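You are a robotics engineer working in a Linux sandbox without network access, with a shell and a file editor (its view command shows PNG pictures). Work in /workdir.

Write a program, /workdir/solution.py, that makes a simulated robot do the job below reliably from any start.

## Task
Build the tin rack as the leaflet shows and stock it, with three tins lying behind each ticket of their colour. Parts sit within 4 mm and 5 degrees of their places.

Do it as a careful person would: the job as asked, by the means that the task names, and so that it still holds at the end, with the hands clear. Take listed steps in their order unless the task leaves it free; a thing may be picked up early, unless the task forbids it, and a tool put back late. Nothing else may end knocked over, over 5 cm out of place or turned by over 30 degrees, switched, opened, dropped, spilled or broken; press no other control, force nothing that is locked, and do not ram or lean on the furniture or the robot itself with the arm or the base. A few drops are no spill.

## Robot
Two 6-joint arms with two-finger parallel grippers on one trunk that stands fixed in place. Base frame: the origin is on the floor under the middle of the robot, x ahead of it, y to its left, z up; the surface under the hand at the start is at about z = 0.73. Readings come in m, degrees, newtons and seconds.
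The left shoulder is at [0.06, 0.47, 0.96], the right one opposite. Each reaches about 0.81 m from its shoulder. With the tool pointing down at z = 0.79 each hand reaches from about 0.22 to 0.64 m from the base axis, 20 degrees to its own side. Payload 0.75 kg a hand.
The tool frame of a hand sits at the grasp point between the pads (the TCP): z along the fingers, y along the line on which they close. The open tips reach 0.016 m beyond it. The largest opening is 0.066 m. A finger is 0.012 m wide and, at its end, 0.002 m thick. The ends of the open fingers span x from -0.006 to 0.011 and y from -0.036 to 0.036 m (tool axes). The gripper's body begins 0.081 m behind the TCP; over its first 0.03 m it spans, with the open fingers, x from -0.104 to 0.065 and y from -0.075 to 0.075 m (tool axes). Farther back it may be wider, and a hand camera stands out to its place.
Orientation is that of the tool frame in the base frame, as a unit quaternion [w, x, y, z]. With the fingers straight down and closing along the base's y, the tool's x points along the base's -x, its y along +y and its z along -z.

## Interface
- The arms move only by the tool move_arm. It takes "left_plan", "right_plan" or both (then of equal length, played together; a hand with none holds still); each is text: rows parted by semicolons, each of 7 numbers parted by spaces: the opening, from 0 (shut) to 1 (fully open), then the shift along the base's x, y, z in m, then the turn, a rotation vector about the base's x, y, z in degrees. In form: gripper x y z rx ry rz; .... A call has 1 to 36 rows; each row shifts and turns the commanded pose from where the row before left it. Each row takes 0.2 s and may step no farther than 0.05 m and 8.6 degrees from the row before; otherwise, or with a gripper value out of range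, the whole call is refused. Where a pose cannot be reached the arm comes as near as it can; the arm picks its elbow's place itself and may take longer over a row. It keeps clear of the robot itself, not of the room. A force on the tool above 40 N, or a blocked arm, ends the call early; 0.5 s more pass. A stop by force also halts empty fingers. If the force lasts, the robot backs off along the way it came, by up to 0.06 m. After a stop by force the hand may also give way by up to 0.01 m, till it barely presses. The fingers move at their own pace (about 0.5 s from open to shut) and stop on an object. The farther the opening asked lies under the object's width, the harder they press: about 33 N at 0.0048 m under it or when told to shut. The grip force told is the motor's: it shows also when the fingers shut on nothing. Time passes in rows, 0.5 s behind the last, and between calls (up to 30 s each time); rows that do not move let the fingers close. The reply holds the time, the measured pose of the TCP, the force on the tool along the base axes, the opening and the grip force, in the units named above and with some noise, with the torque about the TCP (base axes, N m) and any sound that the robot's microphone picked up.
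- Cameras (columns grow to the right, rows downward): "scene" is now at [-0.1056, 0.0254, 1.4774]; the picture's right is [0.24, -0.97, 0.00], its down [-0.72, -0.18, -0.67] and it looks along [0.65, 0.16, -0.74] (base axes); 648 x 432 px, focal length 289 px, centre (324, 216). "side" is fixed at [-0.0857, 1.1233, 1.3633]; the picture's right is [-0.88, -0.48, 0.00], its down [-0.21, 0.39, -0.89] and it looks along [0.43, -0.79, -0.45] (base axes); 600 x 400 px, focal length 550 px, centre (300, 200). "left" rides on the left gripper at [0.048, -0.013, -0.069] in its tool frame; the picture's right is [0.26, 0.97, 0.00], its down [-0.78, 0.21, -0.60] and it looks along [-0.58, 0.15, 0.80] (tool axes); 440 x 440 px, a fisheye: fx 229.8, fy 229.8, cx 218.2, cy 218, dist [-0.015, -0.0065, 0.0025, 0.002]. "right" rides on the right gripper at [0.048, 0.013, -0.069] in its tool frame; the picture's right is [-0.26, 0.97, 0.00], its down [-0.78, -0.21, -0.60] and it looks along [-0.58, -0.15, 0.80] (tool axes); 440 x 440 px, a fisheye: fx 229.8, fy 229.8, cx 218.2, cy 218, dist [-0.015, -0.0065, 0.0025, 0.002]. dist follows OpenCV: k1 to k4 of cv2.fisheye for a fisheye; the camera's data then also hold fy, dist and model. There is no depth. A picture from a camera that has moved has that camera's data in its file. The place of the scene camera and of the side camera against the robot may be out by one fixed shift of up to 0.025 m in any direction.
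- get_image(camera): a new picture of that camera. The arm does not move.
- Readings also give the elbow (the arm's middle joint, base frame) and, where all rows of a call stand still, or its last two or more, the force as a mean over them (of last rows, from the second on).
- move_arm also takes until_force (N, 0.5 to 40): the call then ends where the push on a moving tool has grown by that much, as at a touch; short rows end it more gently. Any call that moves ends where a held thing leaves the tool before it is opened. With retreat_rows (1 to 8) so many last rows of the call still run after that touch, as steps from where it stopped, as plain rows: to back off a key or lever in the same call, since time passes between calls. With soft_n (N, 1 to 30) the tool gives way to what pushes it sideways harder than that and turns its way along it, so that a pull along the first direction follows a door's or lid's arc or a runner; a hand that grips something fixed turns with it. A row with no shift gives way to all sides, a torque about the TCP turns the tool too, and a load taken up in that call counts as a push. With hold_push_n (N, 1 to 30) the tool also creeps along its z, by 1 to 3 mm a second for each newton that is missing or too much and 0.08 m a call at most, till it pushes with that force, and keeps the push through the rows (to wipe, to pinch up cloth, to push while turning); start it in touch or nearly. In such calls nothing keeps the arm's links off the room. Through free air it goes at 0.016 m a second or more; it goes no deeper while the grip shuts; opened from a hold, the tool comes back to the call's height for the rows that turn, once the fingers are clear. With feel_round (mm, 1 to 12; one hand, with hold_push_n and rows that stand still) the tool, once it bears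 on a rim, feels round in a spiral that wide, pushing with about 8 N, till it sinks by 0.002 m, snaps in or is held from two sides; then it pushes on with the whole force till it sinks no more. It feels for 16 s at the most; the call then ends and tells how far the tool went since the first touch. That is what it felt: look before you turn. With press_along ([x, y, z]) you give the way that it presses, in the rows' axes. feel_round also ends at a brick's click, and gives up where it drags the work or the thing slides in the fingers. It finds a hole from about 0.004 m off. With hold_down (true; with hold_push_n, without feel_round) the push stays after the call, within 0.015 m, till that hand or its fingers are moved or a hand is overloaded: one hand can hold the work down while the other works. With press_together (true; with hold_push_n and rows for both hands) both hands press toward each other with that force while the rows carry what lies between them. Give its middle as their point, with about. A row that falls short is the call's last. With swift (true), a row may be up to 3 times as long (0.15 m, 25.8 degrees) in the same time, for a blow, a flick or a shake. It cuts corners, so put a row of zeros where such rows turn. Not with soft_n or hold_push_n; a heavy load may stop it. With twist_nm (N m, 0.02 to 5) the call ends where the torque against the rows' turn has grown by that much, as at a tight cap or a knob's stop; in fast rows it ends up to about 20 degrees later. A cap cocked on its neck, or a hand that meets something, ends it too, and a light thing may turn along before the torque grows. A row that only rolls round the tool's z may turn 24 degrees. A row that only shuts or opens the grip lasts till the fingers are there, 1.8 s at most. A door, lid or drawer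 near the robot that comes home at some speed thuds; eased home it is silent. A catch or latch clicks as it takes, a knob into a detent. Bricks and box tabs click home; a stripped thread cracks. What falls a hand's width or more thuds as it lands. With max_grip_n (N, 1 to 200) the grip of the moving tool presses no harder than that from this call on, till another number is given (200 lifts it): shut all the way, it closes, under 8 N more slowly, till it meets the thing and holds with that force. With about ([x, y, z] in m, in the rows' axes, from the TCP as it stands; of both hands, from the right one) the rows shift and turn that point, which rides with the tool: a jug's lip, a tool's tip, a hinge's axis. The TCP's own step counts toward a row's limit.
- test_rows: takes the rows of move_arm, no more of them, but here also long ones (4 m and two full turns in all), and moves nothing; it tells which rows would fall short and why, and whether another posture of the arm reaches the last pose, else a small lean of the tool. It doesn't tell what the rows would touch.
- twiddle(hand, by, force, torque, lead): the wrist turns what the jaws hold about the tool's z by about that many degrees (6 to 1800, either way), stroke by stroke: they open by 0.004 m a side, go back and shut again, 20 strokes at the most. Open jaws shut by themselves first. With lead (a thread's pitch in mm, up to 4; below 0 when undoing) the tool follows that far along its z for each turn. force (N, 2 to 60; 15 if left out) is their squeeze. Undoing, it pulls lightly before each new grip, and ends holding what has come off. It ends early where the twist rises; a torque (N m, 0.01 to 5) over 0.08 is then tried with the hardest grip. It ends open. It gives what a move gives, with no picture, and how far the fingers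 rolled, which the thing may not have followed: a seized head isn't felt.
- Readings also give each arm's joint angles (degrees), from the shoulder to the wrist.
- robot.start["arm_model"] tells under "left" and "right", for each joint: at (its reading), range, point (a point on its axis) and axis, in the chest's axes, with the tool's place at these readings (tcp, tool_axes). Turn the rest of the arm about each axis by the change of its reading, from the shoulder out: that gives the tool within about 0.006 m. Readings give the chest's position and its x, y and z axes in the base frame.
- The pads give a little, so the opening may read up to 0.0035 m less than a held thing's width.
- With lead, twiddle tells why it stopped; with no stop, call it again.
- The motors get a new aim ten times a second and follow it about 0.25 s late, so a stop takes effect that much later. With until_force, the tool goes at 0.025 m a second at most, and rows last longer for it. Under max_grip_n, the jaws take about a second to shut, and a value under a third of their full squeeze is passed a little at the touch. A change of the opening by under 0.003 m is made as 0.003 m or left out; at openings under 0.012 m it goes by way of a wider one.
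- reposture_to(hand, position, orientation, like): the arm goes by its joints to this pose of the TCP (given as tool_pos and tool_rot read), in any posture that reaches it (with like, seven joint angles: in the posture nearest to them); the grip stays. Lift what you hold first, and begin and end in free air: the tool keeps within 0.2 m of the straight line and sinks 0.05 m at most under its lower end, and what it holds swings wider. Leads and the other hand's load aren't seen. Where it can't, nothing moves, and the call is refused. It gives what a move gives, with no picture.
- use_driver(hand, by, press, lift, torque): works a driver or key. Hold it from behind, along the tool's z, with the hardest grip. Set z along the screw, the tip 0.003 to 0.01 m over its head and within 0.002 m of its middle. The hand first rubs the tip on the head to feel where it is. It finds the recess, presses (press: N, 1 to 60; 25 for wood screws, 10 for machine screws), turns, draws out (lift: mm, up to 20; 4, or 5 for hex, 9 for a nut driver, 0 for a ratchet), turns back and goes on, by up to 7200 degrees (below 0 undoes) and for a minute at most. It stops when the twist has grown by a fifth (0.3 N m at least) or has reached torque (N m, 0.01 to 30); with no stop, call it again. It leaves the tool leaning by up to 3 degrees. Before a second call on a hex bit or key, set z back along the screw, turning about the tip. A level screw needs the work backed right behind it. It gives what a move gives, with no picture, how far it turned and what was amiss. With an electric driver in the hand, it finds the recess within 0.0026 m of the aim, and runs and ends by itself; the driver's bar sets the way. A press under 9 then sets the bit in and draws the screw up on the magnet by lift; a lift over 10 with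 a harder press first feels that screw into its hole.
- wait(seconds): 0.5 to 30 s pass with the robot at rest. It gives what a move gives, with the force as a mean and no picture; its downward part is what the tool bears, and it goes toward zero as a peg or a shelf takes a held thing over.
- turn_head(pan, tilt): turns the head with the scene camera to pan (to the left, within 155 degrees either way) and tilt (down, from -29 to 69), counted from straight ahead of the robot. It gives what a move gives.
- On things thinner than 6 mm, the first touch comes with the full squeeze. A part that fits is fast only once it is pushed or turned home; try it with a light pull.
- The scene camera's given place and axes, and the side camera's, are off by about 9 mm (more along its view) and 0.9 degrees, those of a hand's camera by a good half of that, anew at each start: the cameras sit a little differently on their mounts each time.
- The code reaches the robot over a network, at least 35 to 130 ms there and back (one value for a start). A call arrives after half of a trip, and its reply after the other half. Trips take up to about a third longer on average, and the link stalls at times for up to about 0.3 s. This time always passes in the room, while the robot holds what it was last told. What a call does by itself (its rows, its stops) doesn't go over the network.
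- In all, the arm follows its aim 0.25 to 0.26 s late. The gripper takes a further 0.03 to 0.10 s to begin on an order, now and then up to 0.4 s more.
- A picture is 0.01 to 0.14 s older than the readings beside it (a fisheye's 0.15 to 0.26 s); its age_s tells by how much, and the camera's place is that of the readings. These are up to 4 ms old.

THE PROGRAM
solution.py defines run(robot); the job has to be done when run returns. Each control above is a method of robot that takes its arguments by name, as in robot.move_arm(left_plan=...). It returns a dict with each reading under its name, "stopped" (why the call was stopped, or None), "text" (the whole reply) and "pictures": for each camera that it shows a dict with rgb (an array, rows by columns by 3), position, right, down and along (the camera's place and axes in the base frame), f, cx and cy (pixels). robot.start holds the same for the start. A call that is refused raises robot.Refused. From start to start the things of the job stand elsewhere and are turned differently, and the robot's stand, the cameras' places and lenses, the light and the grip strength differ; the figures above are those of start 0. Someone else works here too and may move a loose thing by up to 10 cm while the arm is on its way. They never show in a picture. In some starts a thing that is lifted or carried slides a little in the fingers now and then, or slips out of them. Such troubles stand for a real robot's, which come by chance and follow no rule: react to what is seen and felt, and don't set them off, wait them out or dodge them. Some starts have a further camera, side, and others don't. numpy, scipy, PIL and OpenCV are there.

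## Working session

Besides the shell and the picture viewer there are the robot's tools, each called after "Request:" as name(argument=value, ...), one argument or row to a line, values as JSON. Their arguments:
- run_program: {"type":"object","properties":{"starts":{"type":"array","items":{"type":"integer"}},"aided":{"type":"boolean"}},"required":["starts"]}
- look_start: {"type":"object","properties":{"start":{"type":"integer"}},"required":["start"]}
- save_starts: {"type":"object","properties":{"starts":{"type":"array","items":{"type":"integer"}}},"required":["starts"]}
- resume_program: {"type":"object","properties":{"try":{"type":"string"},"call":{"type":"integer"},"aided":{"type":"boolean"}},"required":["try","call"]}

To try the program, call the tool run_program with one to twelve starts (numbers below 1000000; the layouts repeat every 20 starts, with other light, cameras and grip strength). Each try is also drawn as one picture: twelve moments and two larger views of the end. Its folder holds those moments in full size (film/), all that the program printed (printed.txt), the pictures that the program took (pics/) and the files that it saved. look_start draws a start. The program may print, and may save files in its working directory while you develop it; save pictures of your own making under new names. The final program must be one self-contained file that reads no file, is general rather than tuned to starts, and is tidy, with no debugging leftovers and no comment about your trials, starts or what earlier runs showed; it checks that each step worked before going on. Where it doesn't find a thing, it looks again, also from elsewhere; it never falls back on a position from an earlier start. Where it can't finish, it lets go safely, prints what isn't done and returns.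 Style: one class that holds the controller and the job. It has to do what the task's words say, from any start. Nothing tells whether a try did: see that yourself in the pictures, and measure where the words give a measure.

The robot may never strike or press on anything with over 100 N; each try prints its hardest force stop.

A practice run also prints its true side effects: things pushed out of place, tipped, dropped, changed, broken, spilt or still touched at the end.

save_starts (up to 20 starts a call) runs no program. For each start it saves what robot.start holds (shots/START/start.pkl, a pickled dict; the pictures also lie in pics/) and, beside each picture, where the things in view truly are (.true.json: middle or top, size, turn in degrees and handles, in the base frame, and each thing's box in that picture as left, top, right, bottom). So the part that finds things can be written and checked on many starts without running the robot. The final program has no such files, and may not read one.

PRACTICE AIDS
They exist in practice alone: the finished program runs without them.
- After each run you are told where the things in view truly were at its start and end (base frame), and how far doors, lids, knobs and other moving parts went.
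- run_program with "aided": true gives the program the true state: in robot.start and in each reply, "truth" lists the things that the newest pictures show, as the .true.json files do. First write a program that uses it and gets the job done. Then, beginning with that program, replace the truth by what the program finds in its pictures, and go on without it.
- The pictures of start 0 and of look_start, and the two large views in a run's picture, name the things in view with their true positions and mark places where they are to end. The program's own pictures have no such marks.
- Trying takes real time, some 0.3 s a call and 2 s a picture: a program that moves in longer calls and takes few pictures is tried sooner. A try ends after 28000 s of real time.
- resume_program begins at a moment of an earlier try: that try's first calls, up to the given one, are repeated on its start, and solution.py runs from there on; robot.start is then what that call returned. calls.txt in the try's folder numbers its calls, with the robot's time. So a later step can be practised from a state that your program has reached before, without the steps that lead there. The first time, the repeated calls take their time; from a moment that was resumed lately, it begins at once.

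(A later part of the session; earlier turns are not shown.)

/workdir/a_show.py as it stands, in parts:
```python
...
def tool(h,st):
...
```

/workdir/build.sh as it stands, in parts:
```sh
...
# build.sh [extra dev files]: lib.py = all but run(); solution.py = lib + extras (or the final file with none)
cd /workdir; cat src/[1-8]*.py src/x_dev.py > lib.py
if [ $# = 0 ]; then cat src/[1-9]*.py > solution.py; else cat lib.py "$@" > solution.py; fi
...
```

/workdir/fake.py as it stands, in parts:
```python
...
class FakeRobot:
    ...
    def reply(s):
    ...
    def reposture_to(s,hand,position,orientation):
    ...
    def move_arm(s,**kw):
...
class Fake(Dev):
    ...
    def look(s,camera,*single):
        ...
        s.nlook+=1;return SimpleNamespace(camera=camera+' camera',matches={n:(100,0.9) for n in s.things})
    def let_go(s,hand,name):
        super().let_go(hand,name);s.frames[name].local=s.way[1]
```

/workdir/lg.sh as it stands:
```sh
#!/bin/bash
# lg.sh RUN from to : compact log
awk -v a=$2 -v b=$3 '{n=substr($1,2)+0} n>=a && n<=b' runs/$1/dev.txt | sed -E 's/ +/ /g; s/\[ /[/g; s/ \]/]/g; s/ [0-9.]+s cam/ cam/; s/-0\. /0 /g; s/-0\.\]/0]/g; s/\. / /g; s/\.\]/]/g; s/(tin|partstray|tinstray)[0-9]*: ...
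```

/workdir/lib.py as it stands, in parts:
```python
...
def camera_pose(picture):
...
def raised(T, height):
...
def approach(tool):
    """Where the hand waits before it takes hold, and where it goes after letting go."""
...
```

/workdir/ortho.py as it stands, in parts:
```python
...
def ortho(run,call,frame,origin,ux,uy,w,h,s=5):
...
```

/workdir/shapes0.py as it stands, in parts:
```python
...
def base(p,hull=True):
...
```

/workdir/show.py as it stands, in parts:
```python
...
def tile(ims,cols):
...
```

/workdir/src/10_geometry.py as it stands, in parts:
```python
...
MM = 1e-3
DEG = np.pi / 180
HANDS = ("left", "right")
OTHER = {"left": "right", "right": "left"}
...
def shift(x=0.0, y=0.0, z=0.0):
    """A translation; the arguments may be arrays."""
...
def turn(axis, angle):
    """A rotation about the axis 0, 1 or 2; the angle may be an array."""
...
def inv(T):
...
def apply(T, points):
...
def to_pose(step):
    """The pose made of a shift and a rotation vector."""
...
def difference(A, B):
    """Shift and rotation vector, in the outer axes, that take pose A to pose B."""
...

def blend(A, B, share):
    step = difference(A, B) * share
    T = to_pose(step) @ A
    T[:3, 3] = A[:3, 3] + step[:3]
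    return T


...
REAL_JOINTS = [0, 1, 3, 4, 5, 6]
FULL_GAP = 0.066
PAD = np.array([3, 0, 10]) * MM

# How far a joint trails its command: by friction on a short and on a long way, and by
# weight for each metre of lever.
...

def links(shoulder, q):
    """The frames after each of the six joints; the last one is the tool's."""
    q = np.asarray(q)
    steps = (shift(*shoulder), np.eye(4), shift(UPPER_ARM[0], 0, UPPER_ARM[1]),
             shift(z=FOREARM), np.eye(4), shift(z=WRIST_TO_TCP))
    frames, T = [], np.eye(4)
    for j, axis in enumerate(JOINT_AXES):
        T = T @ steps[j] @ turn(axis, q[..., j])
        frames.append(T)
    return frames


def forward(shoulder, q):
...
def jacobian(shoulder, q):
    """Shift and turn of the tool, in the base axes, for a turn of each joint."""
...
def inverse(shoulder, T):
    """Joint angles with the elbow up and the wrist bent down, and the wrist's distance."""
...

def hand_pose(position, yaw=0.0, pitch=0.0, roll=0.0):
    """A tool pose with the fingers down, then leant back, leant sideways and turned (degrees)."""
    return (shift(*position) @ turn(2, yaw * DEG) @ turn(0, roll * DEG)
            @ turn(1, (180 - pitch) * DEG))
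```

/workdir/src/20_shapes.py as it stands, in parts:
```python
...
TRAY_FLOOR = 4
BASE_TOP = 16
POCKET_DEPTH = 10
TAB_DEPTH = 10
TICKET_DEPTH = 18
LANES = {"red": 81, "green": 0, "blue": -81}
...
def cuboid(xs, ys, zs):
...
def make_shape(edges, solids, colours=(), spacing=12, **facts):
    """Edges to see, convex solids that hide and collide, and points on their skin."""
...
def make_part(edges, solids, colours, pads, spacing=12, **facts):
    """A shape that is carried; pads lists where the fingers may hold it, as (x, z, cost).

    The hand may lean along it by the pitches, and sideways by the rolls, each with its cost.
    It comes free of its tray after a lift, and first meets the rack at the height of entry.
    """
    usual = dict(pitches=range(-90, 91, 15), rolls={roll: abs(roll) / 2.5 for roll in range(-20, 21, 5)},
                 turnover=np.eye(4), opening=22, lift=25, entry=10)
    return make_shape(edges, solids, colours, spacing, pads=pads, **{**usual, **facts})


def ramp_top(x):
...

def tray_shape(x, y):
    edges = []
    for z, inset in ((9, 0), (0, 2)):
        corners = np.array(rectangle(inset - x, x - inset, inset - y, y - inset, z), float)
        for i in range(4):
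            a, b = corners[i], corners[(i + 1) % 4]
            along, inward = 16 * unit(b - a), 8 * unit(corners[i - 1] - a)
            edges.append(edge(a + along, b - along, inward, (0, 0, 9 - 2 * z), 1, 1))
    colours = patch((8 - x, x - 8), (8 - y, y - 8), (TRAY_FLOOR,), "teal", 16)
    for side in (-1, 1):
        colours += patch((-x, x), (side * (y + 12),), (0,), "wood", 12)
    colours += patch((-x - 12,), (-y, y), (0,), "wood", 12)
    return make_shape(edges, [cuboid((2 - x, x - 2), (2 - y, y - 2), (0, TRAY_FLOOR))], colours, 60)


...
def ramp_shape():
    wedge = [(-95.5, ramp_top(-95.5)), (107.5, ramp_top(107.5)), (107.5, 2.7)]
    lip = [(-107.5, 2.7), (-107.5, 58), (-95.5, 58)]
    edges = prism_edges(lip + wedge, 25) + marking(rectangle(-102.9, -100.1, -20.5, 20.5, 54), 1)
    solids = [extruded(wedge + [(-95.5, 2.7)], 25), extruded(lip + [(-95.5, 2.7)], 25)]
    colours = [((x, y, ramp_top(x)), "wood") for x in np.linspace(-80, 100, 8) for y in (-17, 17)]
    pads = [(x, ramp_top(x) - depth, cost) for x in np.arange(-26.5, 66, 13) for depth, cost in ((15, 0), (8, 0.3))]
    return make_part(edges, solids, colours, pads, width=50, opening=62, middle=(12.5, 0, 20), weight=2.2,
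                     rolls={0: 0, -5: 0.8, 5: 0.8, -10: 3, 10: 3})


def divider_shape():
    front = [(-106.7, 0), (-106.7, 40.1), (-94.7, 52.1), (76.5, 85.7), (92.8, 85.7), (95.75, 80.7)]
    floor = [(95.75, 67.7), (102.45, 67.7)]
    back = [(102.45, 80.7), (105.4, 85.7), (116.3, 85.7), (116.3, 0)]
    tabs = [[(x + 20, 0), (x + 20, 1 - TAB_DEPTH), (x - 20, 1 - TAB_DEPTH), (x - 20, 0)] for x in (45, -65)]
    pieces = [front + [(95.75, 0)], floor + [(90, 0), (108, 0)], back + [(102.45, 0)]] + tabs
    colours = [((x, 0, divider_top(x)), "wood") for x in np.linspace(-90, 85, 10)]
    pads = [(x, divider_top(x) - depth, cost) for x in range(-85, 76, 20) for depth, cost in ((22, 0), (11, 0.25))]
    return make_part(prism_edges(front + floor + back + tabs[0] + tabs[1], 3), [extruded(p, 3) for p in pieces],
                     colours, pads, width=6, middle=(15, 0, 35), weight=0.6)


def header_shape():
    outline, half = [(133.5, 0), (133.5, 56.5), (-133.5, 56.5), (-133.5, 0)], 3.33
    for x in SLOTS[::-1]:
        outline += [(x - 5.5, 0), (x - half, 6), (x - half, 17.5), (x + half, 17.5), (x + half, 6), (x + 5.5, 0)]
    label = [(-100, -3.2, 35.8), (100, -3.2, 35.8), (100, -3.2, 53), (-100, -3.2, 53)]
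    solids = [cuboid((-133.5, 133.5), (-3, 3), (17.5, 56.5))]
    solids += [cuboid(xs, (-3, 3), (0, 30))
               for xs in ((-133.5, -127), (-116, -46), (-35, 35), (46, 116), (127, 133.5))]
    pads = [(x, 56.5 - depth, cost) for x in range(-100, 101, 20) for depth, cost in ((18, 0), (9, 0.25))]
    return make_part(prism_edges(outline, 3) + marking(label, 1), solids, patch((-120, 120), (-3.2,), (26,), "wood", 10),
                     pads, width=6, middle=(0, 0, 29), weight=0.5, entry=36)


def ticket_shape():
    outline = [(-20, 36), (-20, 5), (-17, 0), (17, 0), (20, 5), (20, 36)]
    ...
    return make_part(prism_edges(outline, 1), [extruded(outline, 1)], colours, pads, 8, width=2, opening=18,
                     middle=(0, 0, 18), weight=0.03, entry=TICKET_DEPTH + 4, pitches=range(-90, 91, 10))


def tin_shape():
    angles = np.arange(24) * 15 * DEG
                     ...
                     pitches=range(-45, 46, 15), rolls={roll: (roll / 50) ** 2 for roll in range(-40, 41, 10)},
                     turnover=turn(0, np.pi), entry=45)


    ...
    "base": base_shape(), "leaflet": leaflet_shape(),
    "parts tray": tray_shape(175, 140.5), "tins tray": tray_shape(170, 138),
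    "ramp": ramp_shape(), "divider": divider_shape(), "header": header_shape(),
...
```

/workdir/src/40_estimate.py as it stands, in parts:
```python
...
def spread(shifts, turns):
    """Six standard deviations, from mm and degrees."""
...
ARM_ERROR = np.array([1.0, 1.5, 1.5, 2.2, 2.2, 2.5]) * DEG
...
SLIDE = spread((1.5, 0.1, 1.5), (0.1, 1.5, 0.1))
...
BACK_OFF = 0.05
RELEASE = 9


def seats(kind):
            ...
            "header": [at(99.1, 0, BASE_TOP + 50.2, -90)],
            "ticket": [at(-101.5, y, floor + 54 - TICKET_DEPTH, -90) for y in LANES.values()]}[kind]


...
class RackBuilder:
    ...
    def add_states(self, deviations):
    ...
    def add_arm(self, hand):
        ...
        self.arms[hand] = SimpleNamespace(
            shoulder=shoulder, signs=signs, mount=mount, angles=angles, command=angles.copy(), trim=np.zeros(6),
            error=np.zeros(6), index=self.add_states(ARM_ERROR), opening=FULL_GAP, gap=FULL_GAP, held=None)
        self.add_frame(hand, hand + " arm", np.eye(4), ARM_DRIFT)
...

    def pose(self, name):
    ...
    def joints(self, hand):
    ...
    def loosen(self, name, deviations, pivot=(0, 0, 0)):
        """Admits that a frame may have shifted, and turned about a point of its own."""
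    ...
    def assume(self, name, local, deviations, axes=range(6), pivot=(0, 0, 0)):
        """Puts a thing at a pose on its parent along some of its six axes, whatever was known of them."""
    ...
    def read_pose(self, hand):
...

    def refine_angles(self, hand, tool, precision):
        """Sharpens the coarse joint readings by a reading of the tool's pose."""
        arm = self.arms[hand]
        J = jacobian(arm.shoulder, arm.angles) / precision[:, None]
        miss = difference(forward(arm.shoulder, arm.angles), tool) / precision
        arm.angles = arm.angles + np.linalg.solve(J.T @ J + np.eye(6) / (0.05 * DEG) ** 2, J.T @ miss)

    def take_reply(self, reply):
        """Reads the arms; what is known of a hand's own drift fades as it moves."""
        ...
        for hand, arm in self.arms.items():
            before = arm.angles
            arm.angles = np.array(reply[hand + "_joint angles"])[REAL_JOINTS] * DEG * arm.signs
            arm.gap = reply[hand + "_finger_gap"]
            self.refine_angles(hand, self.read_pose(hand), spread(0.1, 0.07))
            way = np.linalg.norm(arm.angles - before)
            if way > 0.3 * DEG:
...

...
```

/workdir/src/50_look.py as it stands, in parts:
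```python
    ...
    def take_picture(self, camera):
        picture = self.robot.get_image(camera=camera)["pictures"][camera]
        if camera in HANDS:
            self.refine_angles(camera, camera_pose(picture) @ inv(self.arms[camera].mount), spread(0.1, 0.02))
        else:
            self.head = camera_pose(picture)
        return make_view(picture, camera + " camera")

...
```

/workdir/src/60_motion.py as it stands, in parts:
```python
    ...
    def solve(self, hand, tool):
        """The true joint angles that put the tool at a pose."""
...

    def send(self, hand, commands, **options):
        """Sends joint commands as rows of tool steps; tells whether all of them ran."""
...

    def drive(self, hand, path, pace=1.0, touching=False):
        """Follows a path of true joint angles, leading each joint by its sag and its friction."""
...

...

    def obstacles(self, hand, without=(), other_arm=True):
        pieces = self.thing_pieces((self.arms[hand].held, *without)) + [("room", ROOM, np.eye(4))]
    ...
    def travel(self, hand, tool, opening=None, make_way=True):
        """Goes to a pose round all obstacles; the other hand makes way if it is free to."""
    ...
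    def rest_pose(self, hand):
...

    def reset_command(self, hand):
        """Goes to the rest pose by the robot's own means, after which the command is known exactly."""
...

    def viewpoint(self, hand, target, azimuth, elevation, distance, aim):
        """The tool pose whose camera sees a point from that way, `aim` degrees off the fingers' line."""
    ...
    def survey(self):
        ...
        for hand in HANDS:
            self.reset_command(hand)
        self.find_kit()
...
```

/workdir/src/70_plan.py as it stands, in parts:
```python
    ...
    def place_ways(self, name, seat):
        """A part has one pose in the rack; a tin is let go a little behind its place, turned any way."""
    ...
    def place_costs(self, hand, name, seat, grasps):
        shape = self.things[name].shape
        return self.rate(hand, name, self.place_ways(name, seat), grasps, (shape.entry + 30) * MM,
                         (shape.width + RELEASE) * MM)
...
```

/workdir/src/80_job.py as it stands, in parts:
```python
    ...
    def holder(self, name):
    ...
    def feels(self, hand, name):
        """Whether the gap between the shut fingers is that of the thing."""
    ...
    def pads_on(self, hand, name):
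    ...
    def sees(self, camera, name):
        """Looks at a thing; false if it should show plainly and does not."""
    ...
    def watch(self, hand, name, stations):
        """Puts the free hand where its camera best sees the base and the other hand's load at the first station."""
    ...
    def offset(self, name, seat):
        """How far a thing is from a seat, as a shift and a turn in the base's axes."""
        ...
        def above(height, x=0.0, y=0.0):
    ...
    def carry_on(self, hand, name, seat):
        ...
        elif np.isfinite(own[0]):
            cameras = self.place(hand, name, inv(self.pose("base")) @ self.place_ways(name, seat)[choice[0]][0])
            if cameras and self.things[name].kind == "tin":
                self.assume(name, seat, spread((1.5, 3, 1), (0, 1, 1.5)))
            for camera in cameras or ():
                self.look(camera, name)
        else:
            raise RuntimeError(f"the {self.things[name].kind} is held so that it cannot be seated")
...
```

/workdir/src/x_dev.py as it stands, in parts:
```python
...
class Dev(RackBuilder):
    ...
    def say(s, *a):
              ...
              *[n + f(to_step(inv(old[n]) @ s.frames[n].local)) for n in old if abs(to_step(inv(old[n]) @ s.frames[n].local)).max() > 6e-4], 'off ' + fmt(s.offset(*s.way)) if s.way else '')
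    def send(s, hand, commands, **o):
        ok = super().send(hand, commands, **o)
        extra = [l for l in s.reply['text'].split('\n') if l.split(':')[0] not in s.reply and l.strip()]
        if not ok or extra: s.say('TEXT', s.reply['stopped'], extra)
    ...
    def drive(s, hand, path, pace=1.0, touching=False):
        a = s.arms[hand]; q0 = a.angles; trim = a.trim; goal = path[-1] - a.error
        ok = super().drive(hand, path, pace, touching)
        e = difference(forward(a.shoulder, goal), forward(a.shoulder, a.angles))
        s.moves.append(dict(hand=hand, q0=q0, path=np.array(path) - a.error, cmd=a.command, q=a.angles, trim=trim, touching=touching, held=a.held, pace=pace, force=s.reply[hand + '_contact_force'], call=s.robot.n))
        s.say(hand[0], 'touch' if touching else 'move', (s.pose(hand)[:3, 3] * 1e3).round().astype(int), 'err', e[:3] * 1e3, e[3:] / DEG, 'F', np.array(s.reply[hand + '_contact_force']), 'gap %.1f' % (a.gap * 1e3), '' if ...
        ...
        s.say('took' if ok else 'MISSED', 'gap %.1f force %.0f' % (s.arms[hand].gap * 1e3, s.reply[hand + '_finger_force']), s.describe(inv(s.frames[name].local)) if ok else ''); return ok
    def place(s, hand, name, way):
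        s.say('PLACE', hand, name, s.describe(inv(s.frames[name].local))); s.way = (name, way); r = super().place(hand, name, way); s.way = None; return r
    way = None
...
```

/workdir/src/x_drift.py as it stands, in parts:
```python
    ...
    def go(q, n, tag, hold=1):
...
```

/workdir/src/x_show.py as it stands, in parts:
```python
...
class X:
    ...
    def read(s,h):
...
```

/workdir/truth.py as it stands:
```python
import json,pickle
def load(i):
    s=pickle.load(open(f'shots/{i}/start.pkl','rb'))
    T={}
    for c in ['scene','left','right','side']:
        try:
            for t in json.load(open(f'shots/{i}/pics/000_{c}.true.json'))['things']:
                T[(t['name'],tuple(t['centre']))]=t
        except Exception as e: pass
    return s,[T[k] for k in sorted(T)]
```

View /workdir/v/s.png

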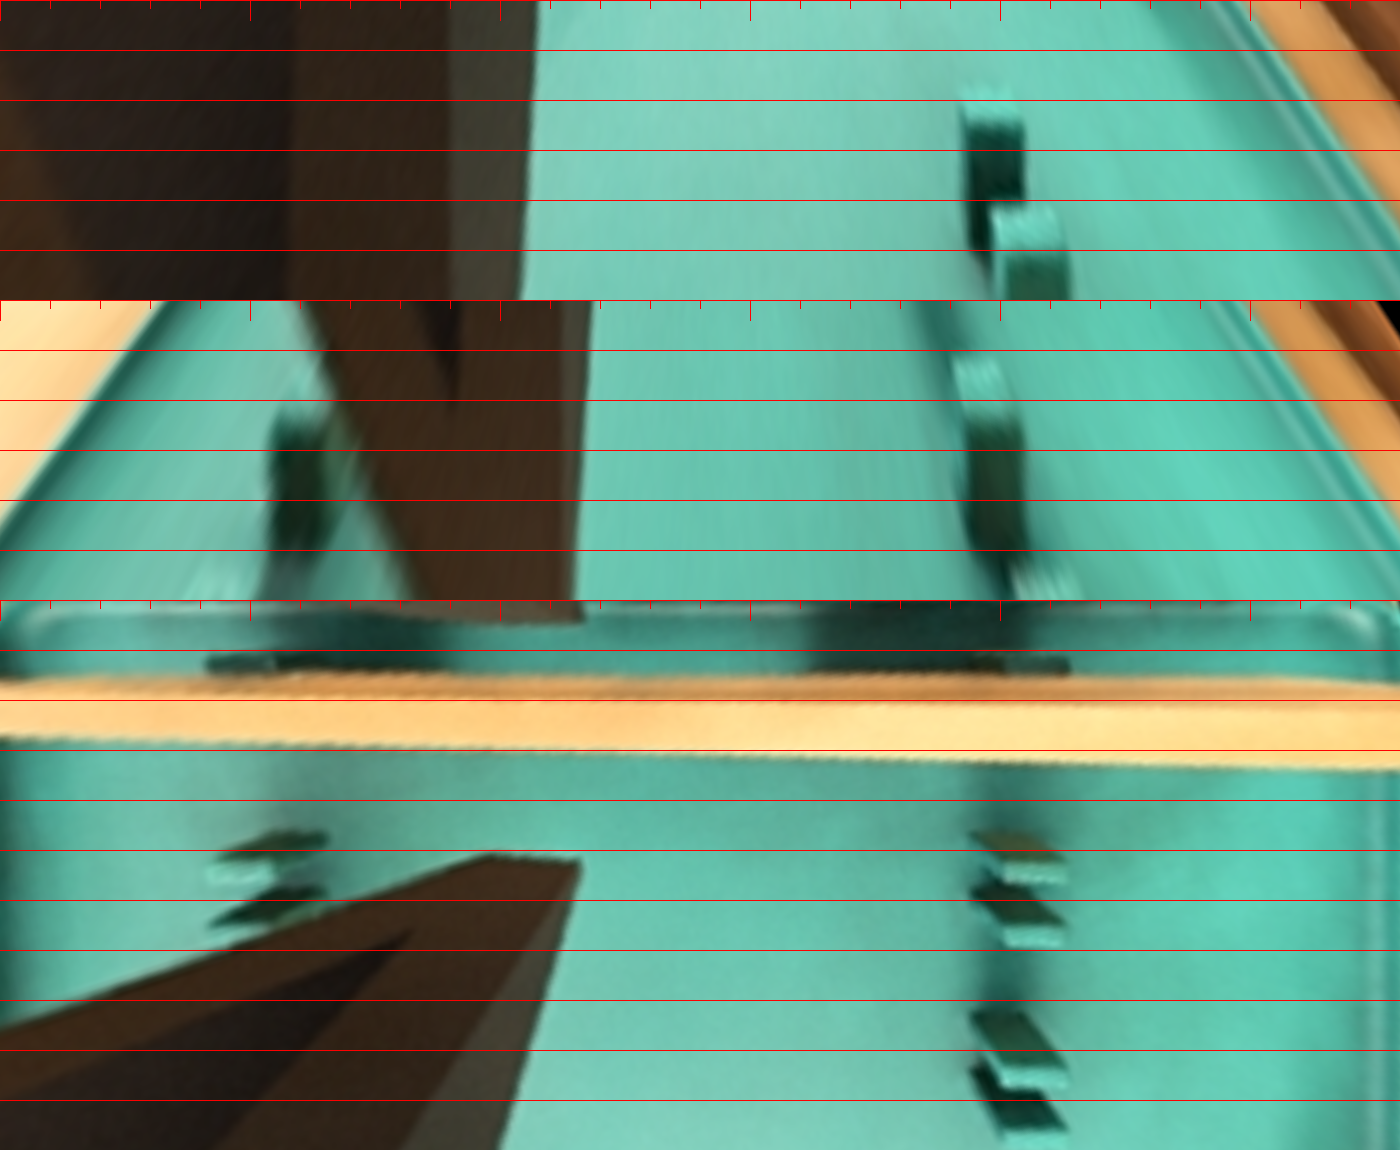

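```bash
cd /workdir; ./lg.sh 007_start6 176 236 120 | grep "look\|TAKE\|PLACE"; python3 show.py 007_start6 1.3 239r 13r 24r 22r 26r 2>&1 | tail -3; ls runs/007_start6 | grep look_ | sed 's/look_//;s/.pkl//' | sort -n | head -14 | tr '\n' ' '
```

```text
[176 324] look right cam [-0.8 -0.6 -0.3][0 -0.1 0] base:142/0.71 divider9:82/0.83 divider 9[1.4 0 0][0 -0.1 0.1] off [1
[177 324] look left cam [0.2 0.2 0][-0.1 0 0] base:60/0.58 divider9:48/0.96 divider 9[0.1 0 -0.1][-0.1 -0.1 -0.1] off [2
[180 330] look right cam [0.1 0 -0.1][0 0 0] base:141/0.71 divider9:67/0.73 divider 9[0 0 -0.1][0 1 0] base[0.2 -0.2 0][
[181 330] look left cam [0 0.1 -0.1][0 0 0] base:49/0.82 divider9:48/0.44 divider 9[0.2 0.2 0][0.1 -0.1 0] off [5.5 -2.9
[182 332] PLACE left divider 9 u14.2 y-0.2 z52.0 p15.9
[184 333] look left cam [0 0.1 -0.1][0 0 0] base:71/0.79 divider9:48/1.00 divider 9[0 -0.1 0.1][-0.1 0 0] off [-2.1 2.7 
[187 336] look right cam [0.1 0 -0.1][0 0 0] base:143/0.71 divider9:82/0.84 divider 9[-0.4 0 0.7][0 0 0] off [0 -2 20.1]
[188 336] look left cam [0.2 0.2 0][0 0 0] base:48/0.81 divider9:48/0.96 divider 9[0.1 -0.1 -0.2][-0.1 0 0] off [0.2 -2.
[190 338] look right cam [0 0 -0.1][0 0 0] base:139/0.69 divider9:58/0.91 divider 9[-0.6 0 -0.4][0 0.3 0] off [-1.3 0.5 
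[191 338] look left cam [0 0 0][0 0 0] base:43/0.72 divider9:13/0.92 off [-1.2 0.3 -1.3][0 0.4 0.2]
[195 342] look right cam [0 0 0][0 0 0] base:136/0.72 divider9:90/0.88 divider 9[-0.2 0.2 0.5][-0.1 0.2 0] 
[196 342] look left cam [-0.2 0.1 0.1][0 0 0] base:104/0.81 divider9:44/0.84 divider 9[0.7 0.2 -0.2][0 -0.2 -0.2] 
[196 342] TAKE left divider 10 u15.0 y0.0 z51.6 p30.0f roll 0
[198 348] look left cam [-0.1 0.3 0.2][-0.1 0 -0.1] base:76/0.97 divider10:125/0.90 divider 10[0 0.2 0][0.2 0 0] 
[201 352] PLACE left divider 10 u15.8 y-0.0 z51.6 p30.2f
[205 369] look left cam [0 -0.6 -0.4][0 0 -0.1] divider10:63/0.86 divider 10[-0.4 0.1 -0.2][0.1 0.3 0] off [0.9 1.8 42.7
[208 375] look right cam [0.1 -0.3 -0.1][0 -0.1 -0.1] base:115/0.89 divider10:84/0.55 divider 10[1.1 -0.1 -1.5][0 -1 0] 
[209 375] look left cam [0 0 0.1][0 0 0] divider10:65/0.86 divider 10[-0.1 0 0][0 0 0] off [2.5 2 14.4][0 -0.9 0.3]
[211 377] look right cam [0 0 0][0 0 0] base:107/0.91 divider10:61/0.82 divider 10[0.1 0 1.9][0 0.4 0] off [-1.6 -1 -0.8
[212 377] look left cam [0 -0.1 -0.1][0 0 0] divider10:40/0.78 off [0.5 0 -0.4][-0.1 0.3 -0.3]
[216 382] look right cam [0 0 0][0 0 0] base:110/0.91 divider10:76/0.75 divider 10[-1.2 0 -0.7][0.1 0 0] 
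[217 382] look left cam [0 -0.2 0][0 0 0] base:54/0.43 divider10:81/0.86 divider 10[0 0.2 0.2][0.4 0 0] 
[217 382] TAKE right header 21 u20.0 y0.0 z38.5 p-30.0 roll 0
[219 388] look right cam [1 -0.2 -0.3][0.1 0 -0.1] base:61/0.69 header21:58/0.93 
[222 392] PLACE right header 21 u17.3 y0.0 z38.2 p-30.5
[224 396] look right cam [-0.6 -0.2 -0.2][-0.1 0 0] base:30/0.73 header21:84/0.73 header 21[0.7 -0.1 0.4][0.1 -0.3 0] of
[228 407] look left cam [0.2 0.3 -0.3][-0.1 0 0] base:29/0.97 header21:131/0.85 header 21[-0.8 0 -1.2][0 0.4 0] off [0.8
[229 407] look right cam [0 0.1 0.3][0 -0.1 -0.1] base:31/0.77 header21:86/0.60 off [1.7 0.4 43.4][0.7 -0.3 0.1]
[231 410] look left cam [-0.2 0 0.3][0 0 0] base:28/0.96 header21:89/0.88 header 21[0.1 0 0.3][0 -0.2 0] base[0.8 0.5 0]
[232 410] look right cam [0.4 0.3 -0.4][0 0.1 0] base:40/0.72 divider10:109/0.22 header21:69/0.62 off [-0.6 1.7 -0.3][0.
[236 414] look left cam [0.1 0 0][0 0 0] base:30/0.97 header21:114/0.84 header 21[0.9 -1.2 0.1][0.1 0 0.5] 
    d=pickle.load(open('runs/%s/look_%d.pkl'%(run,call),'rb'));return d,make_view(d['picture'],d['camera'])
                  ~~~~^^^^^^^^^^^^^^^^^^^^^^^^^^^^^^^^^^^^^^^
FileNotFoundError: [Errno 2] No such file or directory: 'runs/007_start6/look_24.pkl'
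3 5 7 9 11 13 15 17 19 21 23 25 31 34 
```

```bash
cd /workdir; python3 show.py 007_start6 1.3 219r 224r 11r 13r 21r 23r 2>&1 | tail -3
```

```text
(no output)
```

View /workdir/v/s.png

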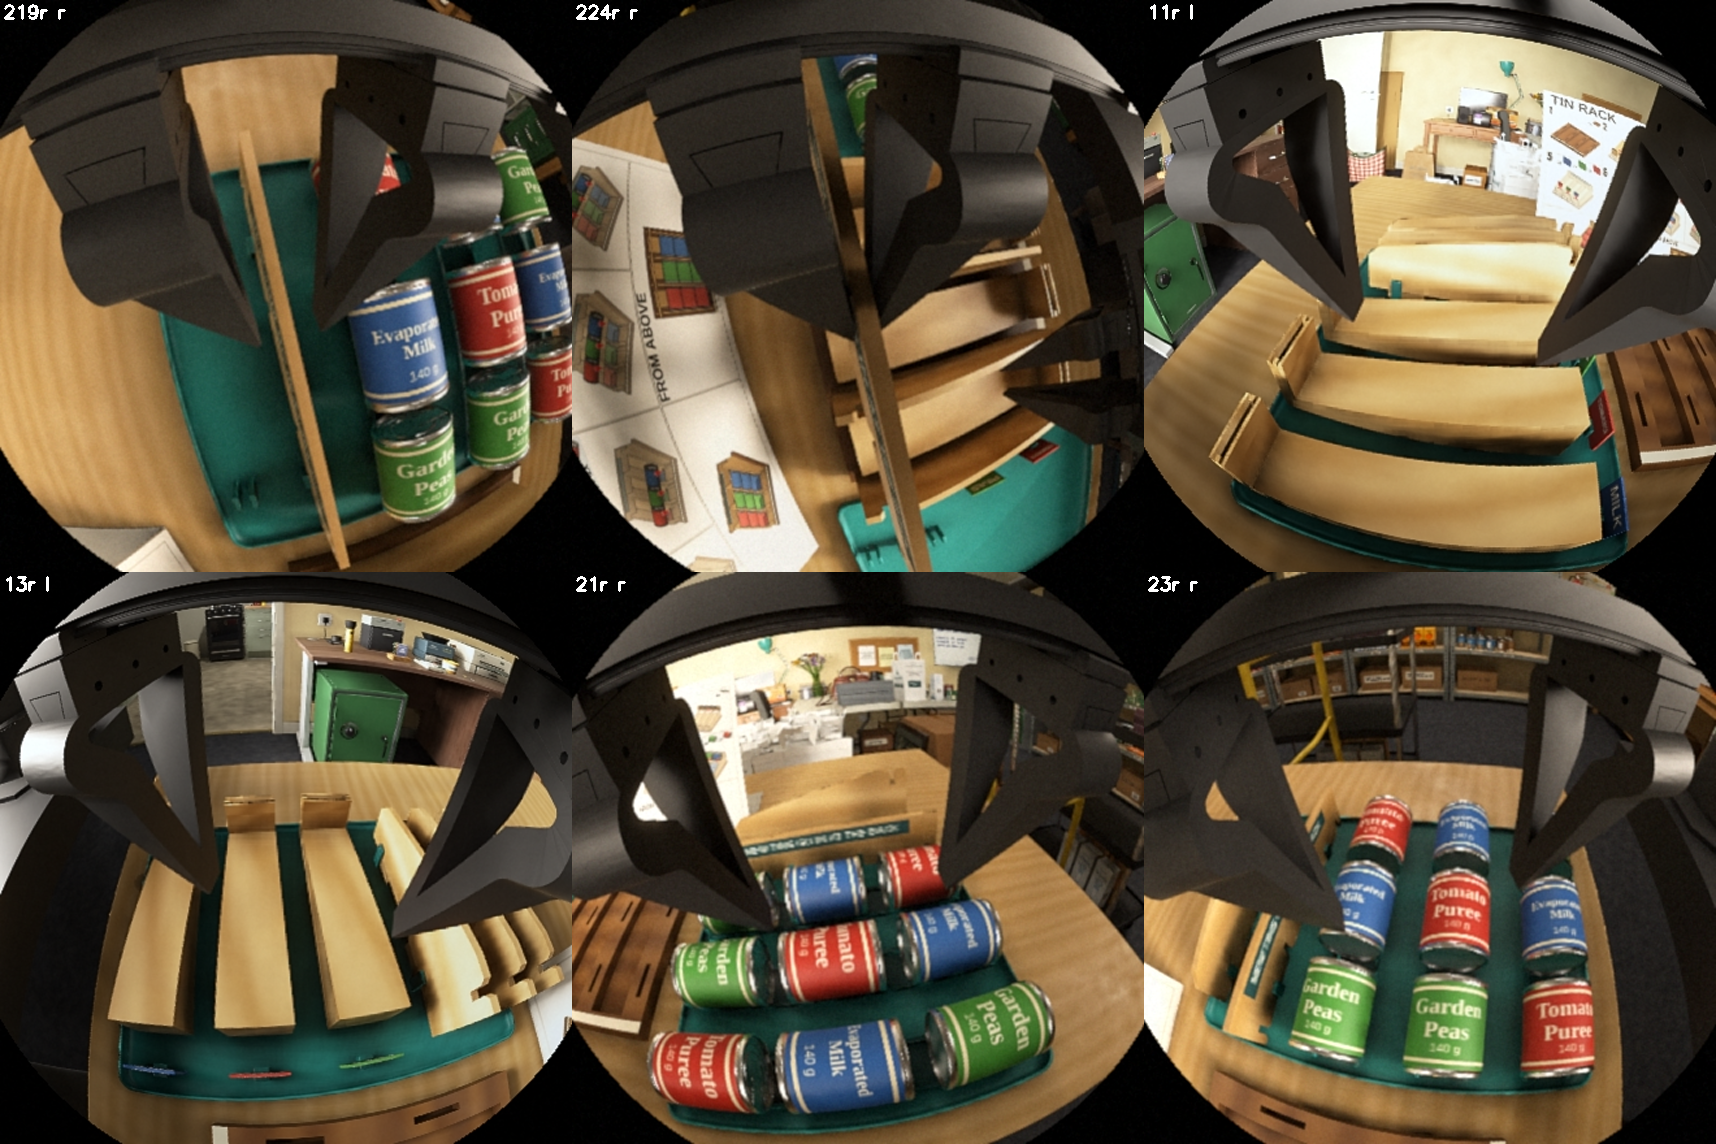

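```bash
cd /workdir
python3 - <<'E'
import re
def sub(path, old, new, count=1):
    s=open(path).read()
    assert s.count(old)>=1, (path, old)
    assert count!=1 or s.count(old)==1, (path, old, s.count(old))
    open(path,'w').write(s.replace(old,new))
g='src/10_geometry.py'
s=open(g).read()
a=s.index('# How far a joint trails'); b=s.index('def links')
s=s[:a]+'''# How far each joint trails its command, as a first guess and how sure that is: by an offset,
# by the lever of the hand's weight, by a load's torque, by friction, and by friction under weight.
LAG = np.array([[0, 0, 0.3, 0.30, 0], [0, 2.5, 0.32, 0.12, 1.38], [0, 2.0, 0.25, 0.14, 0.8],
                [0, 5.2, 0.6, 0.16, 0], [0, 2.0, 0.6, 0.12, 0], [0, 0, 0.6, 0.30, 0]]) * DEG
LAG_DOUBT = np.array([0.12, 0.4, 0.1, 0.08, 0.2]) * DEG
STICK_SLIP = 0.25 * DEG


'''+s[b:]
a=s.index('def sag'); b=s.index('def hand_pose')
s=s[:a]+'''def rise(shoulder, q, point):
    """How far a point of the tool's frame rises with a turn of each joint."""
    J = jacobian(shoulder, q)
    return J[2] + np.cross(J[3:].T, forward(shoulder, q)[:3, :3] @ point)[:, 2]


'''+s[b:]
s=s.replace('''def blend(A, B, share):
    step = difference(A, B) * share
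    T = to_pose(step) @ A
    T[:3, 3] = A[:3, 3] + step[:3]
    return T
''','''def moved(A, step):
    """The pose A after a shift and a turn about its own origin, both in the outer axes."""
    T = to_pose(step) @ A
    T[:3, 3] = A[:3, 3] + step[:3]
    return T


def blend(A, B, share):
    return moved(A, difference(A, B) * share)
''')
open(g,'w').write(s)

h='src/20_shapes.py'
sub(h,'POCKET_DEPTH = 10','POCKET_DEPTH = 12')
sub(h,'TICKET_DEPTH = 18','TICKET_DEPTH = 14')
sub(h,'''    It comes free of its tray after a lift, and first meets the rack at the height of entry.
''','''    It comes free of its tray after a lift, and can catch on the rack at the ledges' heights.
''')
sub(h,'turnover=np.eye(4), opening=22, lift=25, entry=10)','turnover=np.eye(4), opening=22, lift=45)')
sub(h,'''def tray_shape(x, y):
    edges = []
''','''def tray_shape(x, y, first_clip):
    edges = []
''')
sub(h,'''    return make_shape(edges, [cuboid((2 - x, x - 2), (2 - y, y - 2), (0, TRAY_FLOOR))], colours, 60)''',
'''    clips = [cuboid((first_clip, 162), ys, (0, 30)) for ys in ((72, 88), (-68, -52))]
    return make_shape(edges, [cuboid((2 - x, x - 2), (2 - y, y - 2), (0, TRAY_FLOOR))] + clips, colours, 60)''')
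sub(h,'tray_shape(175, 140.5)','tray_shape(175, 140.5, 72)')
sub(h,'tray_shape(170, 138)','tray_shape(170, 138, 99)')
sub(h,'''weight=2.2,
                     rolls=''','''weight=2.2,
                     lift=30, ledges=[POCKET_DEPTH], rolls=''')
sub(h,'middle=(15, 0, 35), weight=0.6)','middle=(15, 0, 35), weight=0.6, ledges=[TAB_DEPTH])')
sub(h,'weight=0.5, entry=36)','weight=0.5, ledges=[35.5, 18])')
sub(h,'entry=TICKET_DEPTH + 4,','lift=35, ledges=[TICKET_DEPTH],')
sub(h,'turnover=turn(0, np.pi), entry=45)','turnover=turn(0, np.pi), lift=30, ledges=[48])')

e='src/40_estimate.py'
sub(e,'floor + 54 - TICKET_DEPTH','floor + 58 - TICKET_DEPTH')
sub(e,'RELEASE = 9\n','RELEASE = 9\nPUSH = 7 * MM\n')
sub(e,'''mount=mount, angles=angles, command=angles.copy(), trim=np.zeros(6),
            error=np.zeros(6), index=self.add_states(ARM_ERROR), opening=FULL_GAP, gap=FULL_GAP, held=None)''',
'''mount=mount, angles=angles, aim=self.read_pose(hand),
            lag=LAG.copy(), lag_doubt=np.tile(np.diag(LAG_DOUBT ** 2), (6, 1, 1)),
            error=np.zeros(6), index=self.add_states(ARM_ERROR), opening=FULL_GAP, gap=FULL_GAP, held=None)''')
sub(e,'''    def refine_angles(self, hand, tool, precision):
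        """Sharpens the coarse joint readings by a reading of the tool's pose."""
        arm = self.arms[hand]
        J = jacobian(arm.shoulder, arm.angles) / precision[:, None]
        miss = difference(forward(arm.shoulder, arm.angles), tool) / precision
        arm.angles = arm.angles + np.linalg.solve(J.T @ J + np.eye(6) / (0.05 * DEG) ** 2, J.T @ miss)
''','''    def read_angles(self, hand):
        """The coarse joint readings, sharpened by the reading of the tool's pose."""
        arm, precision = self.arms[hand], spread(0.1, 0.07)
        angles = np.array(self.reply[hand + "_joint angles"])[REAL_JOINTS] * DEG * arm.signs
        J = jacobian(arm.shoulder, angles) / precision[:, None]
        miss = difference(forward(arm.shoulder, angles), self.read_pose(hand)) / precision
        return angles + np.linalg.solve(J.T @ J + np.eye(6) / (0.05 * DEG) ** 2, J.T @ miss)
''')
sub(e,'''            before = arm.angles
            arm.angles = np.array(reply[hand + "_joint angles"])[REAL_JOINTS] * DEG * arm.signs
            arm.gap = reply[hand + "_finger_gap"]
            self.refine_angles(hand, self.read_pose(hand), spread(0.1, 0.07))
''','''            before, arm.angles = arm.angles, self.read_angles(hand)
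            arm.gap = reply[hand + "_finger_gap"]
''')
sub('src/50_look.py','''        if camera in HANDS:
            self.refine_angles(camera, camera_pose(picture) @ inv(self.arms[camera].mount), spread(0.1, 0.02))
        else:
''','''        if camera == "scene":
''')

m='src/60_motion.py'
s=open(m).read()
a=s.index('    def send('); b=s.index('    def obstacles')
s=s[:a]+'''    def lag_causes(self, hand, angles, direction):
        """For each joint, the size of each of the causes that make it trail its command."""
        arm, load = self.arms[hand], np.zeros(6)
        if arm.held:
            shape = self.things[arm.held].shape
            middle = apply(self.frames[arm.held].local, np.array(shape.middle) * MM)
            load = shape.weight * rise(arm.shoulder, angles, middle)
        lever = rise(arm.shoulder, angles, (0, 0, -0.11))
        return np.c_[np.ones(6), lever, load, direction, direction * abs(lever)]

    def command(self, hand, angles, direction):
        """The pose to ask for so that joints which turn in these directions get to the angles."""
        arm = self.arms[hand]
        return forward(arm.shoulder, angles + np.sum(arm.lag * self.lag_causes(hand, angles, direction), 1))

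    def learn_lag(self, hand, causes, miss, trusted):
        """A step of recursive least squares for the trusted joints."""
        arm = self.arms[hand]
        gain = np.einsum("jab,jb->ja", arm.lag_doubt, causes) * trusted[:, None]
        total = np.sum(gain * causes, 1, keepdims=True) + STICK_SLIP ** 2
        arm.lag = arm.lag + gain / total * np.clip(miss, -DEG, DEG)[:, None]
        arm.lag_doubt = arm.lag_doubt - gain[:, None] * (gain / total)[:, :, None] + np.diag(LAG_DOUBT ** 2) / 300

    def set_aim(self, hand, tool):
        """Goes to a pose by the robot's own means, after which the commanded pose is known exactly."""
        quaternion = np.roll(Rotation.from_matrix(tool[:3, :3]).as_quat(), 1)
        self.take_reply(self.robot.reposture_to(hand=hand, position=tool[:3, 3].tolist(),
                                                orientation=quaternion.tolist()))
        self.arms[hand].aim = tool

    def send(self, hand, aims):
        """Sends commanded poses as rows, rounded as the robot rounds them; tells whether all of them ran."""
        arm, rows, units = self.arms[hand], [], spread(1000, 1)
        for aim in aims:
            step = difference(arm.aim, aim) / units
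            for left in range(int(max(np.linalg.norm(step[:3]) / 0.049, np.linalg.norm(step[3:]) / 8.5)) + 1, 0, -1):
                step = difference(arm.aim, aim) / units / left
                step = np.r_[step[:3].round(4), step[3:].round(2)]
                rows.append(" ".join(f"{value:.4f}" for value in (arm.opening / FULL_GAP, *step)))
                arm.aim = moved(arm.aim, step * units)
        for first in range(0, len(rows), 36):
            self.take_reply(self.robot.move_arm(**{hand + "_plan": ";".join(rows[first:first + 36])}))
            if self.reply["stopped"]:
                self.set_aim(hand, self.command(hand, arm.angles, np.zeros(6)))
                return False
        return True

    def drive(self, hand, path, pace=1.0, touching=False):
        """Follows a path of true joint angles, leading each joint by what it will trail."""
        arm = self.arms[hand]
        path = np.vstack([self.joints(hand), *path]) - arm.error
        tools = forward(arm.shoulder, path)
        steps = np.array([difference(a, b) for a, b in zip(tools, tools[1:])])
        effort = np.max([np.linalg.norm(steps[:, :3], axis=1) / 0.036, np.linalg.norm(steps[:, 3:], axis=1) / (7 * DEG),
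                         abs(np.diff(path, axis=0)).max(1) / (7 * DEG)], axis=0) / pace
        effort = np.r_[0, np.cumsum(effort + 1e-6)]
        speeds = np.r_[0.5, np.ones(int(effort[-1])), 0.55, 0.25]
        marks = np.cumsum(speeds) / speeds.sum() * effort[-1]
        goals = np.stack([np.interp(marks, effort, path[:, j]) for j in range(6)], 1)
        aims, reached, run = [], path[0], np.zeros(6)
        for goal in goals:
            moving = abs(goal - reached) > 0.1 * DEG
            run = np.where(moving, goal - reached + run * (run * (goal - reached) > 0), run)
            reached = np.where(moving, goal, reached)
            aims.append(self.command(hand, goal, np.sign(run)))
        done = self.send(hand, aims + aims[-1:])
        miss = goals[-1] - arm.angles
        if done and not touching:
            self.learn_lag(hand, self.lag_causes(hand, goals[-1], np.sign(run)), miss, abs(run) > 0.5 * DEG)
        return done and abs(miss).max() < 3 * DEG

    def line(self, hand, start, *poses):
        """The joint angles along straight lines from a start through the poses."""
        path = []
        for before, after in zip((start, *poses), poses):
            count = int(np.linalg.norm(difference(before, after) / spread(6, 3))) + 1
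            path += [self.solve(hand, blend(before, after, k / count)) for k in range(1, count + 1)]
        return path

    def glide(self, hand, *poses, pace=0.6, touching=False):
        return self.drive(hand, self.line(hand, self.pose(hand), *poses), pace, touching)

    def press(self, hand, tool, *onward):
        """Goes to a pose and on through others, pushing straight down: each joint is asked beyond by what it gives."""
        arm = self.arms[hand]
        path = self.line(hand, self.pose(hand), tool)
        lever = rise(arm.shoulder, path[-1], PAD)
        push = -PUSH * LAG[:, 2] * lever / (LAG[:, 2] @ lever ** 2)
        path += [joints + push for joints in path[-1:] + self.line(hand, tool, *onward)]
        return self.drive(hand, path, 0.06 if onward else 0.2, touching=True)

    def grip(self, hand, gap):
        self.arms[hand].opening = min(gap, FULL_GAP)
        self.send(hand, [self.arms[hand].aim])

'''+s[b:]
a=s.index('    def reset_command'); b=s.index('    def viewpoint')
s=s[:a]+s[b:]
s=s.replace('self.reset_command(hand)','self.set_aim(hand, self.rest_pose(hand))')
open(m,'w').write(s)

sub('src/70_plan.py','(shape.entry + 30) * MM','(shape.ledges[0] + 30) * MM')

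j='src/80_job.py'
s=open(j).read()
a=s.index('    def place('); b=s.index('    def let_go')
s=s[:a]+'''    def above(self, name, way, height, x=0.0, y=0.0):
        """The tool's pose when the held thing is so many mm above and beside a pose on the base."""
        return self.pose("base") @ shift(x * MM, y * MM, height * MM) @ way @ inv(self.frames[name].local)

    def inspect(self, name, cameras):
        """Looks how a held thing lies in the fingers now."""
        hand = self.holder(name)
        self.loosen(name, SLIDE, self.pads_on(hand, name))
        return all([self.sees(camera, name) for camera in cameras]) and self.feels(hand, name)

    def lower(self, hand, name, way, ledges, cameras):
        """Presses the held thing down past the ledges, circling where it catches; tells whether it is down."""
        caught = 0
        while caught < 4:
            height = self.offset(name, way)[2] / MM
            level = min(height, max(0, 0, *(ledge for ledge in ledges if ledge < height + 2.5)))
            if level == 0 and self.things[name].kind == "tin":
                self.glide(hand, self.above(name, way, 0), pace=0.3, touching=True)
            else:
                circle = [self.above(name, way, level, (0.5 + caught) * np.cos(angle), (0.5 + caught) * np.sin(angle))
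                          for angle in np.arange(9) * np.pi / 3 if caught]
                self.press(hand, self.above(name, way, level), *circle)
            self.loosen("base", spread((0.7, 0.7, 0), (0, 0, 0.2)))
            reached = self.offset(name, way)[2] / MM
            if reached < 2.5 + 3.5 * (self.things[name].kind == "tin"):
                return True
            caught = caught + 1 if reached > level - 3 else 0
            if caught and not self.inspect(name, cameras):
                return False
        return False

    def place(self, hand, name, seat, way):
        """Lowers the held thing to a pose on the base, under both hands' cameras, and lets go."""
        shape, other = self.things[name].shape, OTHER[hand]
        drop = ramp_top(seat[0, 3] / MM) - ramp_top(way[0, 3] / MM) + (way[2, 3] - seat[2, 3]) / MM
        ledges = [ledge - drop for ledge in shape.ledges]
        if not (self.travel(hand, self.above(name, way, ledges[0] + 30)) and self.inspect(name, [hand])):
            return
        stations = [self.above(name, way, height) for height in (ledges[0] + 8, 0, ledges[0] + 30)]
        cameras = [other, hand] if self.watch(other, name, stations + [approach(stations[1])]) else [hand]
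        if not (self.glide(hand, *(self.above(name, way, ledges[0] + height) for height in (22, 10)), pace=0.4)
                and self.inspect(name, cameras)):
            return
        if not self.lower(hand, name, way, ledges, cameras):
            self.glide(hand, raised(self.pose(hand), (ledges[0] + 20) * MM - self.offset(name, way)[2]), touching=True)
            return
        self.let_go(hand, name)
        if self.things[name].kind == "tin":
            self.assume(name, seat, spread((1.5, 3, 1), (0, 1, 1.5)))
        else:
            self.loosen(name, spread(1.5, 1))
        for camera in cameras:
            self.look(camera, name)

'''+s[b:]
s=s.replace('''            cameras = self.place(hand, name, inv(self.pose("base")) @ self.place_ways(name, seat)[choice[0]][0])
            if cameras and self.things[name].kind == "tin":
                self.assume(name, seat, spread((1.5, 3, 1), (0, 1, 1.5)))
            for camera in cameras or ():
                self.look(camera, name)
''','''            self.place(hand, name, seat, inv(self.pose("base")) @ self.place_ways(name, seat)[choice[0]][0])
''')
open(j,'w').write(s)

d='src/x_dev.py'
sub(d,'''    def send(s, hand, commands, **o):
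        ok = super().send(hand, commands, **o)
''','''    def take_reply(s, r):
        super().take_reply(r)
        extra = [l for l in r['text'].split('\\n') if l.split(':')[0] not in r and l.strip()]
        if r['stopped'] or extra: s.say('TEXT', r['stopped'], extra)
    def xsend(s):
''')
s=open(d).read(); a=s.index('    def xsend'); b=s.index('    def drive'); open(d,'w').write(s[:a]+s[b:])
sub(d,"q0 = a.angles; trim = a.trim; goal","q0 = a.angles; lag = a.lag; goal")
sub(d,"cmd=a.command, q=a.angles, trim=trim,","cmd=inverse(a.shoulder, a.aim)[0], q=a.angles, lag=lag, local=s.frames[a.held].local if a.held else None, shoulder=a.shoulder,")
sub(d,"def place(s, hand, name, way):","def place(s, hand, name, seat, way):")
sub(d,"super().place(hand, name, way)","super().place(hand, name, seat, way)")
E
cat fake.py t_fake.py
```

```text
"""kinematic stand-in for the robot, with perfect sight, to test planning offline"""
from dev import *
from truth import load
import io,sys
class FakeRobot:
    class Refused(Exception): pass
    def __init__(s,i):
        s.start,s.T=load(i);s.cmd={};s.gap={h:0.066 for h in HANDS};s.t=0;s.b=None
    def reply(s):
        r=dict(t=s.t,stopped=None,text='')
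        for h in HANDS:
            a=s.b.arms[h];T=s.cmd.setdefault(h,forward(a.shoulder,a.angles));q,reach=inverse(a.shoulder,T)
            if reach>0.6045: print('REACH',h,reach)
            q=q-sag(a.shoulder,q);T=forward(a.shoulder,q)
            r[h+'_joint angles']=np.insert(q*a.signs/DEG,2,0);r[h+'_tool_pos']=T[:3,3];r[h+'_tool_rot']=np.roll(Rotation.from_matrix(T[:3,:3]).as_quat(),1)
            r[h+'_finger_gap']=s.gap[h];r[h+'_contact_force']=[0,0,0];r[h+'_finger_force']=0
        return r
    def reposture_to(s,hand,position,orientation):
        T=shift(*position);T[:3,:3]=Rotation.from_quat(np.roll(orientation,-1)).as_matrix();s.cmd[hand]=T;return s.reply()
    def move_arm(s,**kw):
        for h in HANDS:
            for row in kw.get(h+'_plan','').split(';'):
                if not row: continue
                v=np.array(row.split(),float);T=s.cmd[h];N=to_pose(np.r_[0,0,0,v[4:]*DEG])@T;N[:3,3]=T[:3,3]+v[1:4];s.cmd[h]=N;s.t+=0.2
                assert np.linalg.norm(v[1:4])<=0.05 and np.linalg.norm(v[4:])<=8.6 and 0<=v[0]<=1
                w=s.b.width_between(h);s.gap[h]=max(v[0]*0.066,w)
        s.t+=0.6;return s.reply()
class Fake(Dev):
    def __init__(s,i,quiet=True):
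        lib.SHORT_PLAY[:]=0;lib.LONG_PLAY[:]=0
        r=FakeRobot(i);super().__init__(r);r.b=s;s.T=r.T;s.out=io.StringIO() if quiet else sys.stdout;s.nlook=0
    def mark(s,tag): s.say('MARK',tag)
    def width_between(s,h):
        p=apply(s.pose(h),PAD)
        for n,t in s.things.items():
            if hasattr(t.shape,'width') and clearance(p[None],solids([(n,t.shape,s.pose(n))]))<0.001: return (t.shape.width-1)*MM
        return 0
    def find_kit(s):
        T=s.T;B=[t for t in T if 'base' in t['name']][0];r=min([t for t in T if t['name']=='ramp'],key=lambda t:t['centre'][0]);n=[t for t in T if t['name'].endswith(' tin')];c=np.mean([t['centre'] for t in n],0)
        P={'base':shift(*B['centre'][:2],TABLE)@at(1.8,0,0,B['yaw']+90),'parts tray':shift(r['centre'][0]+.138,r['centre'][1]-.0225,TABLE),'tins tray':shift(c[0],c[1],TABLE)@turn(2,(n[0]['yaw']+90)*DEG)@at(46,0,0),'leaflet':shift(B['centre'][0]+.17,B['centre'][1]-0.03,TABLE)}
        for name,X in P.items():
            s.add_thing(name,name,None,X,spread(.1,.1))
            for kind,local in KIT.get(name,()): s.add_thing(f"{kind} {len(s.things)}",kind,name,local,spread(.1,.1))
        for n,c in zip([n for n in s.things if s.things[n].kind in('tin','ticket')],'brgrbggrbgbr'): s.things[n].votes[{'r':'red','g':'green','b':'blue'}[c]]=5
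    def look(s,camera,*single):
        s.views.setdefault(camera,make_view(s.robot.start['pictures'][camera],camera+' camera'))
        s.nlook+=1;return SimpleNamespace(camera=camera+' camera',matches={n:(100,0.9) for n in s.things})
    def let_go(s,hand,name):
        super().let_go(hand,name);s.frames[name].local=s.way[1]
from fake import *
for i in map(int,sys.argv[1:]):
    t=time.time();b=Fake(i)
    try: b.survey();b.work();r='ok'
    except RuntimeError as e: r=str(e)
    L=b.out.getvalue();open('v/fake_%d.txt'%i,'w').write(L)
    print(i,r,'calls',b.robot.n,'looks',b.nlook,'t %.0f'%b.reply['t'],'takes',L.count('TAKE'),'missed',L.count('MISSED'),'places',L.count('PLACE'),'failed',L.count('FAILED'),'cpu %.0f'%(time.time()-t),flush=True)
```

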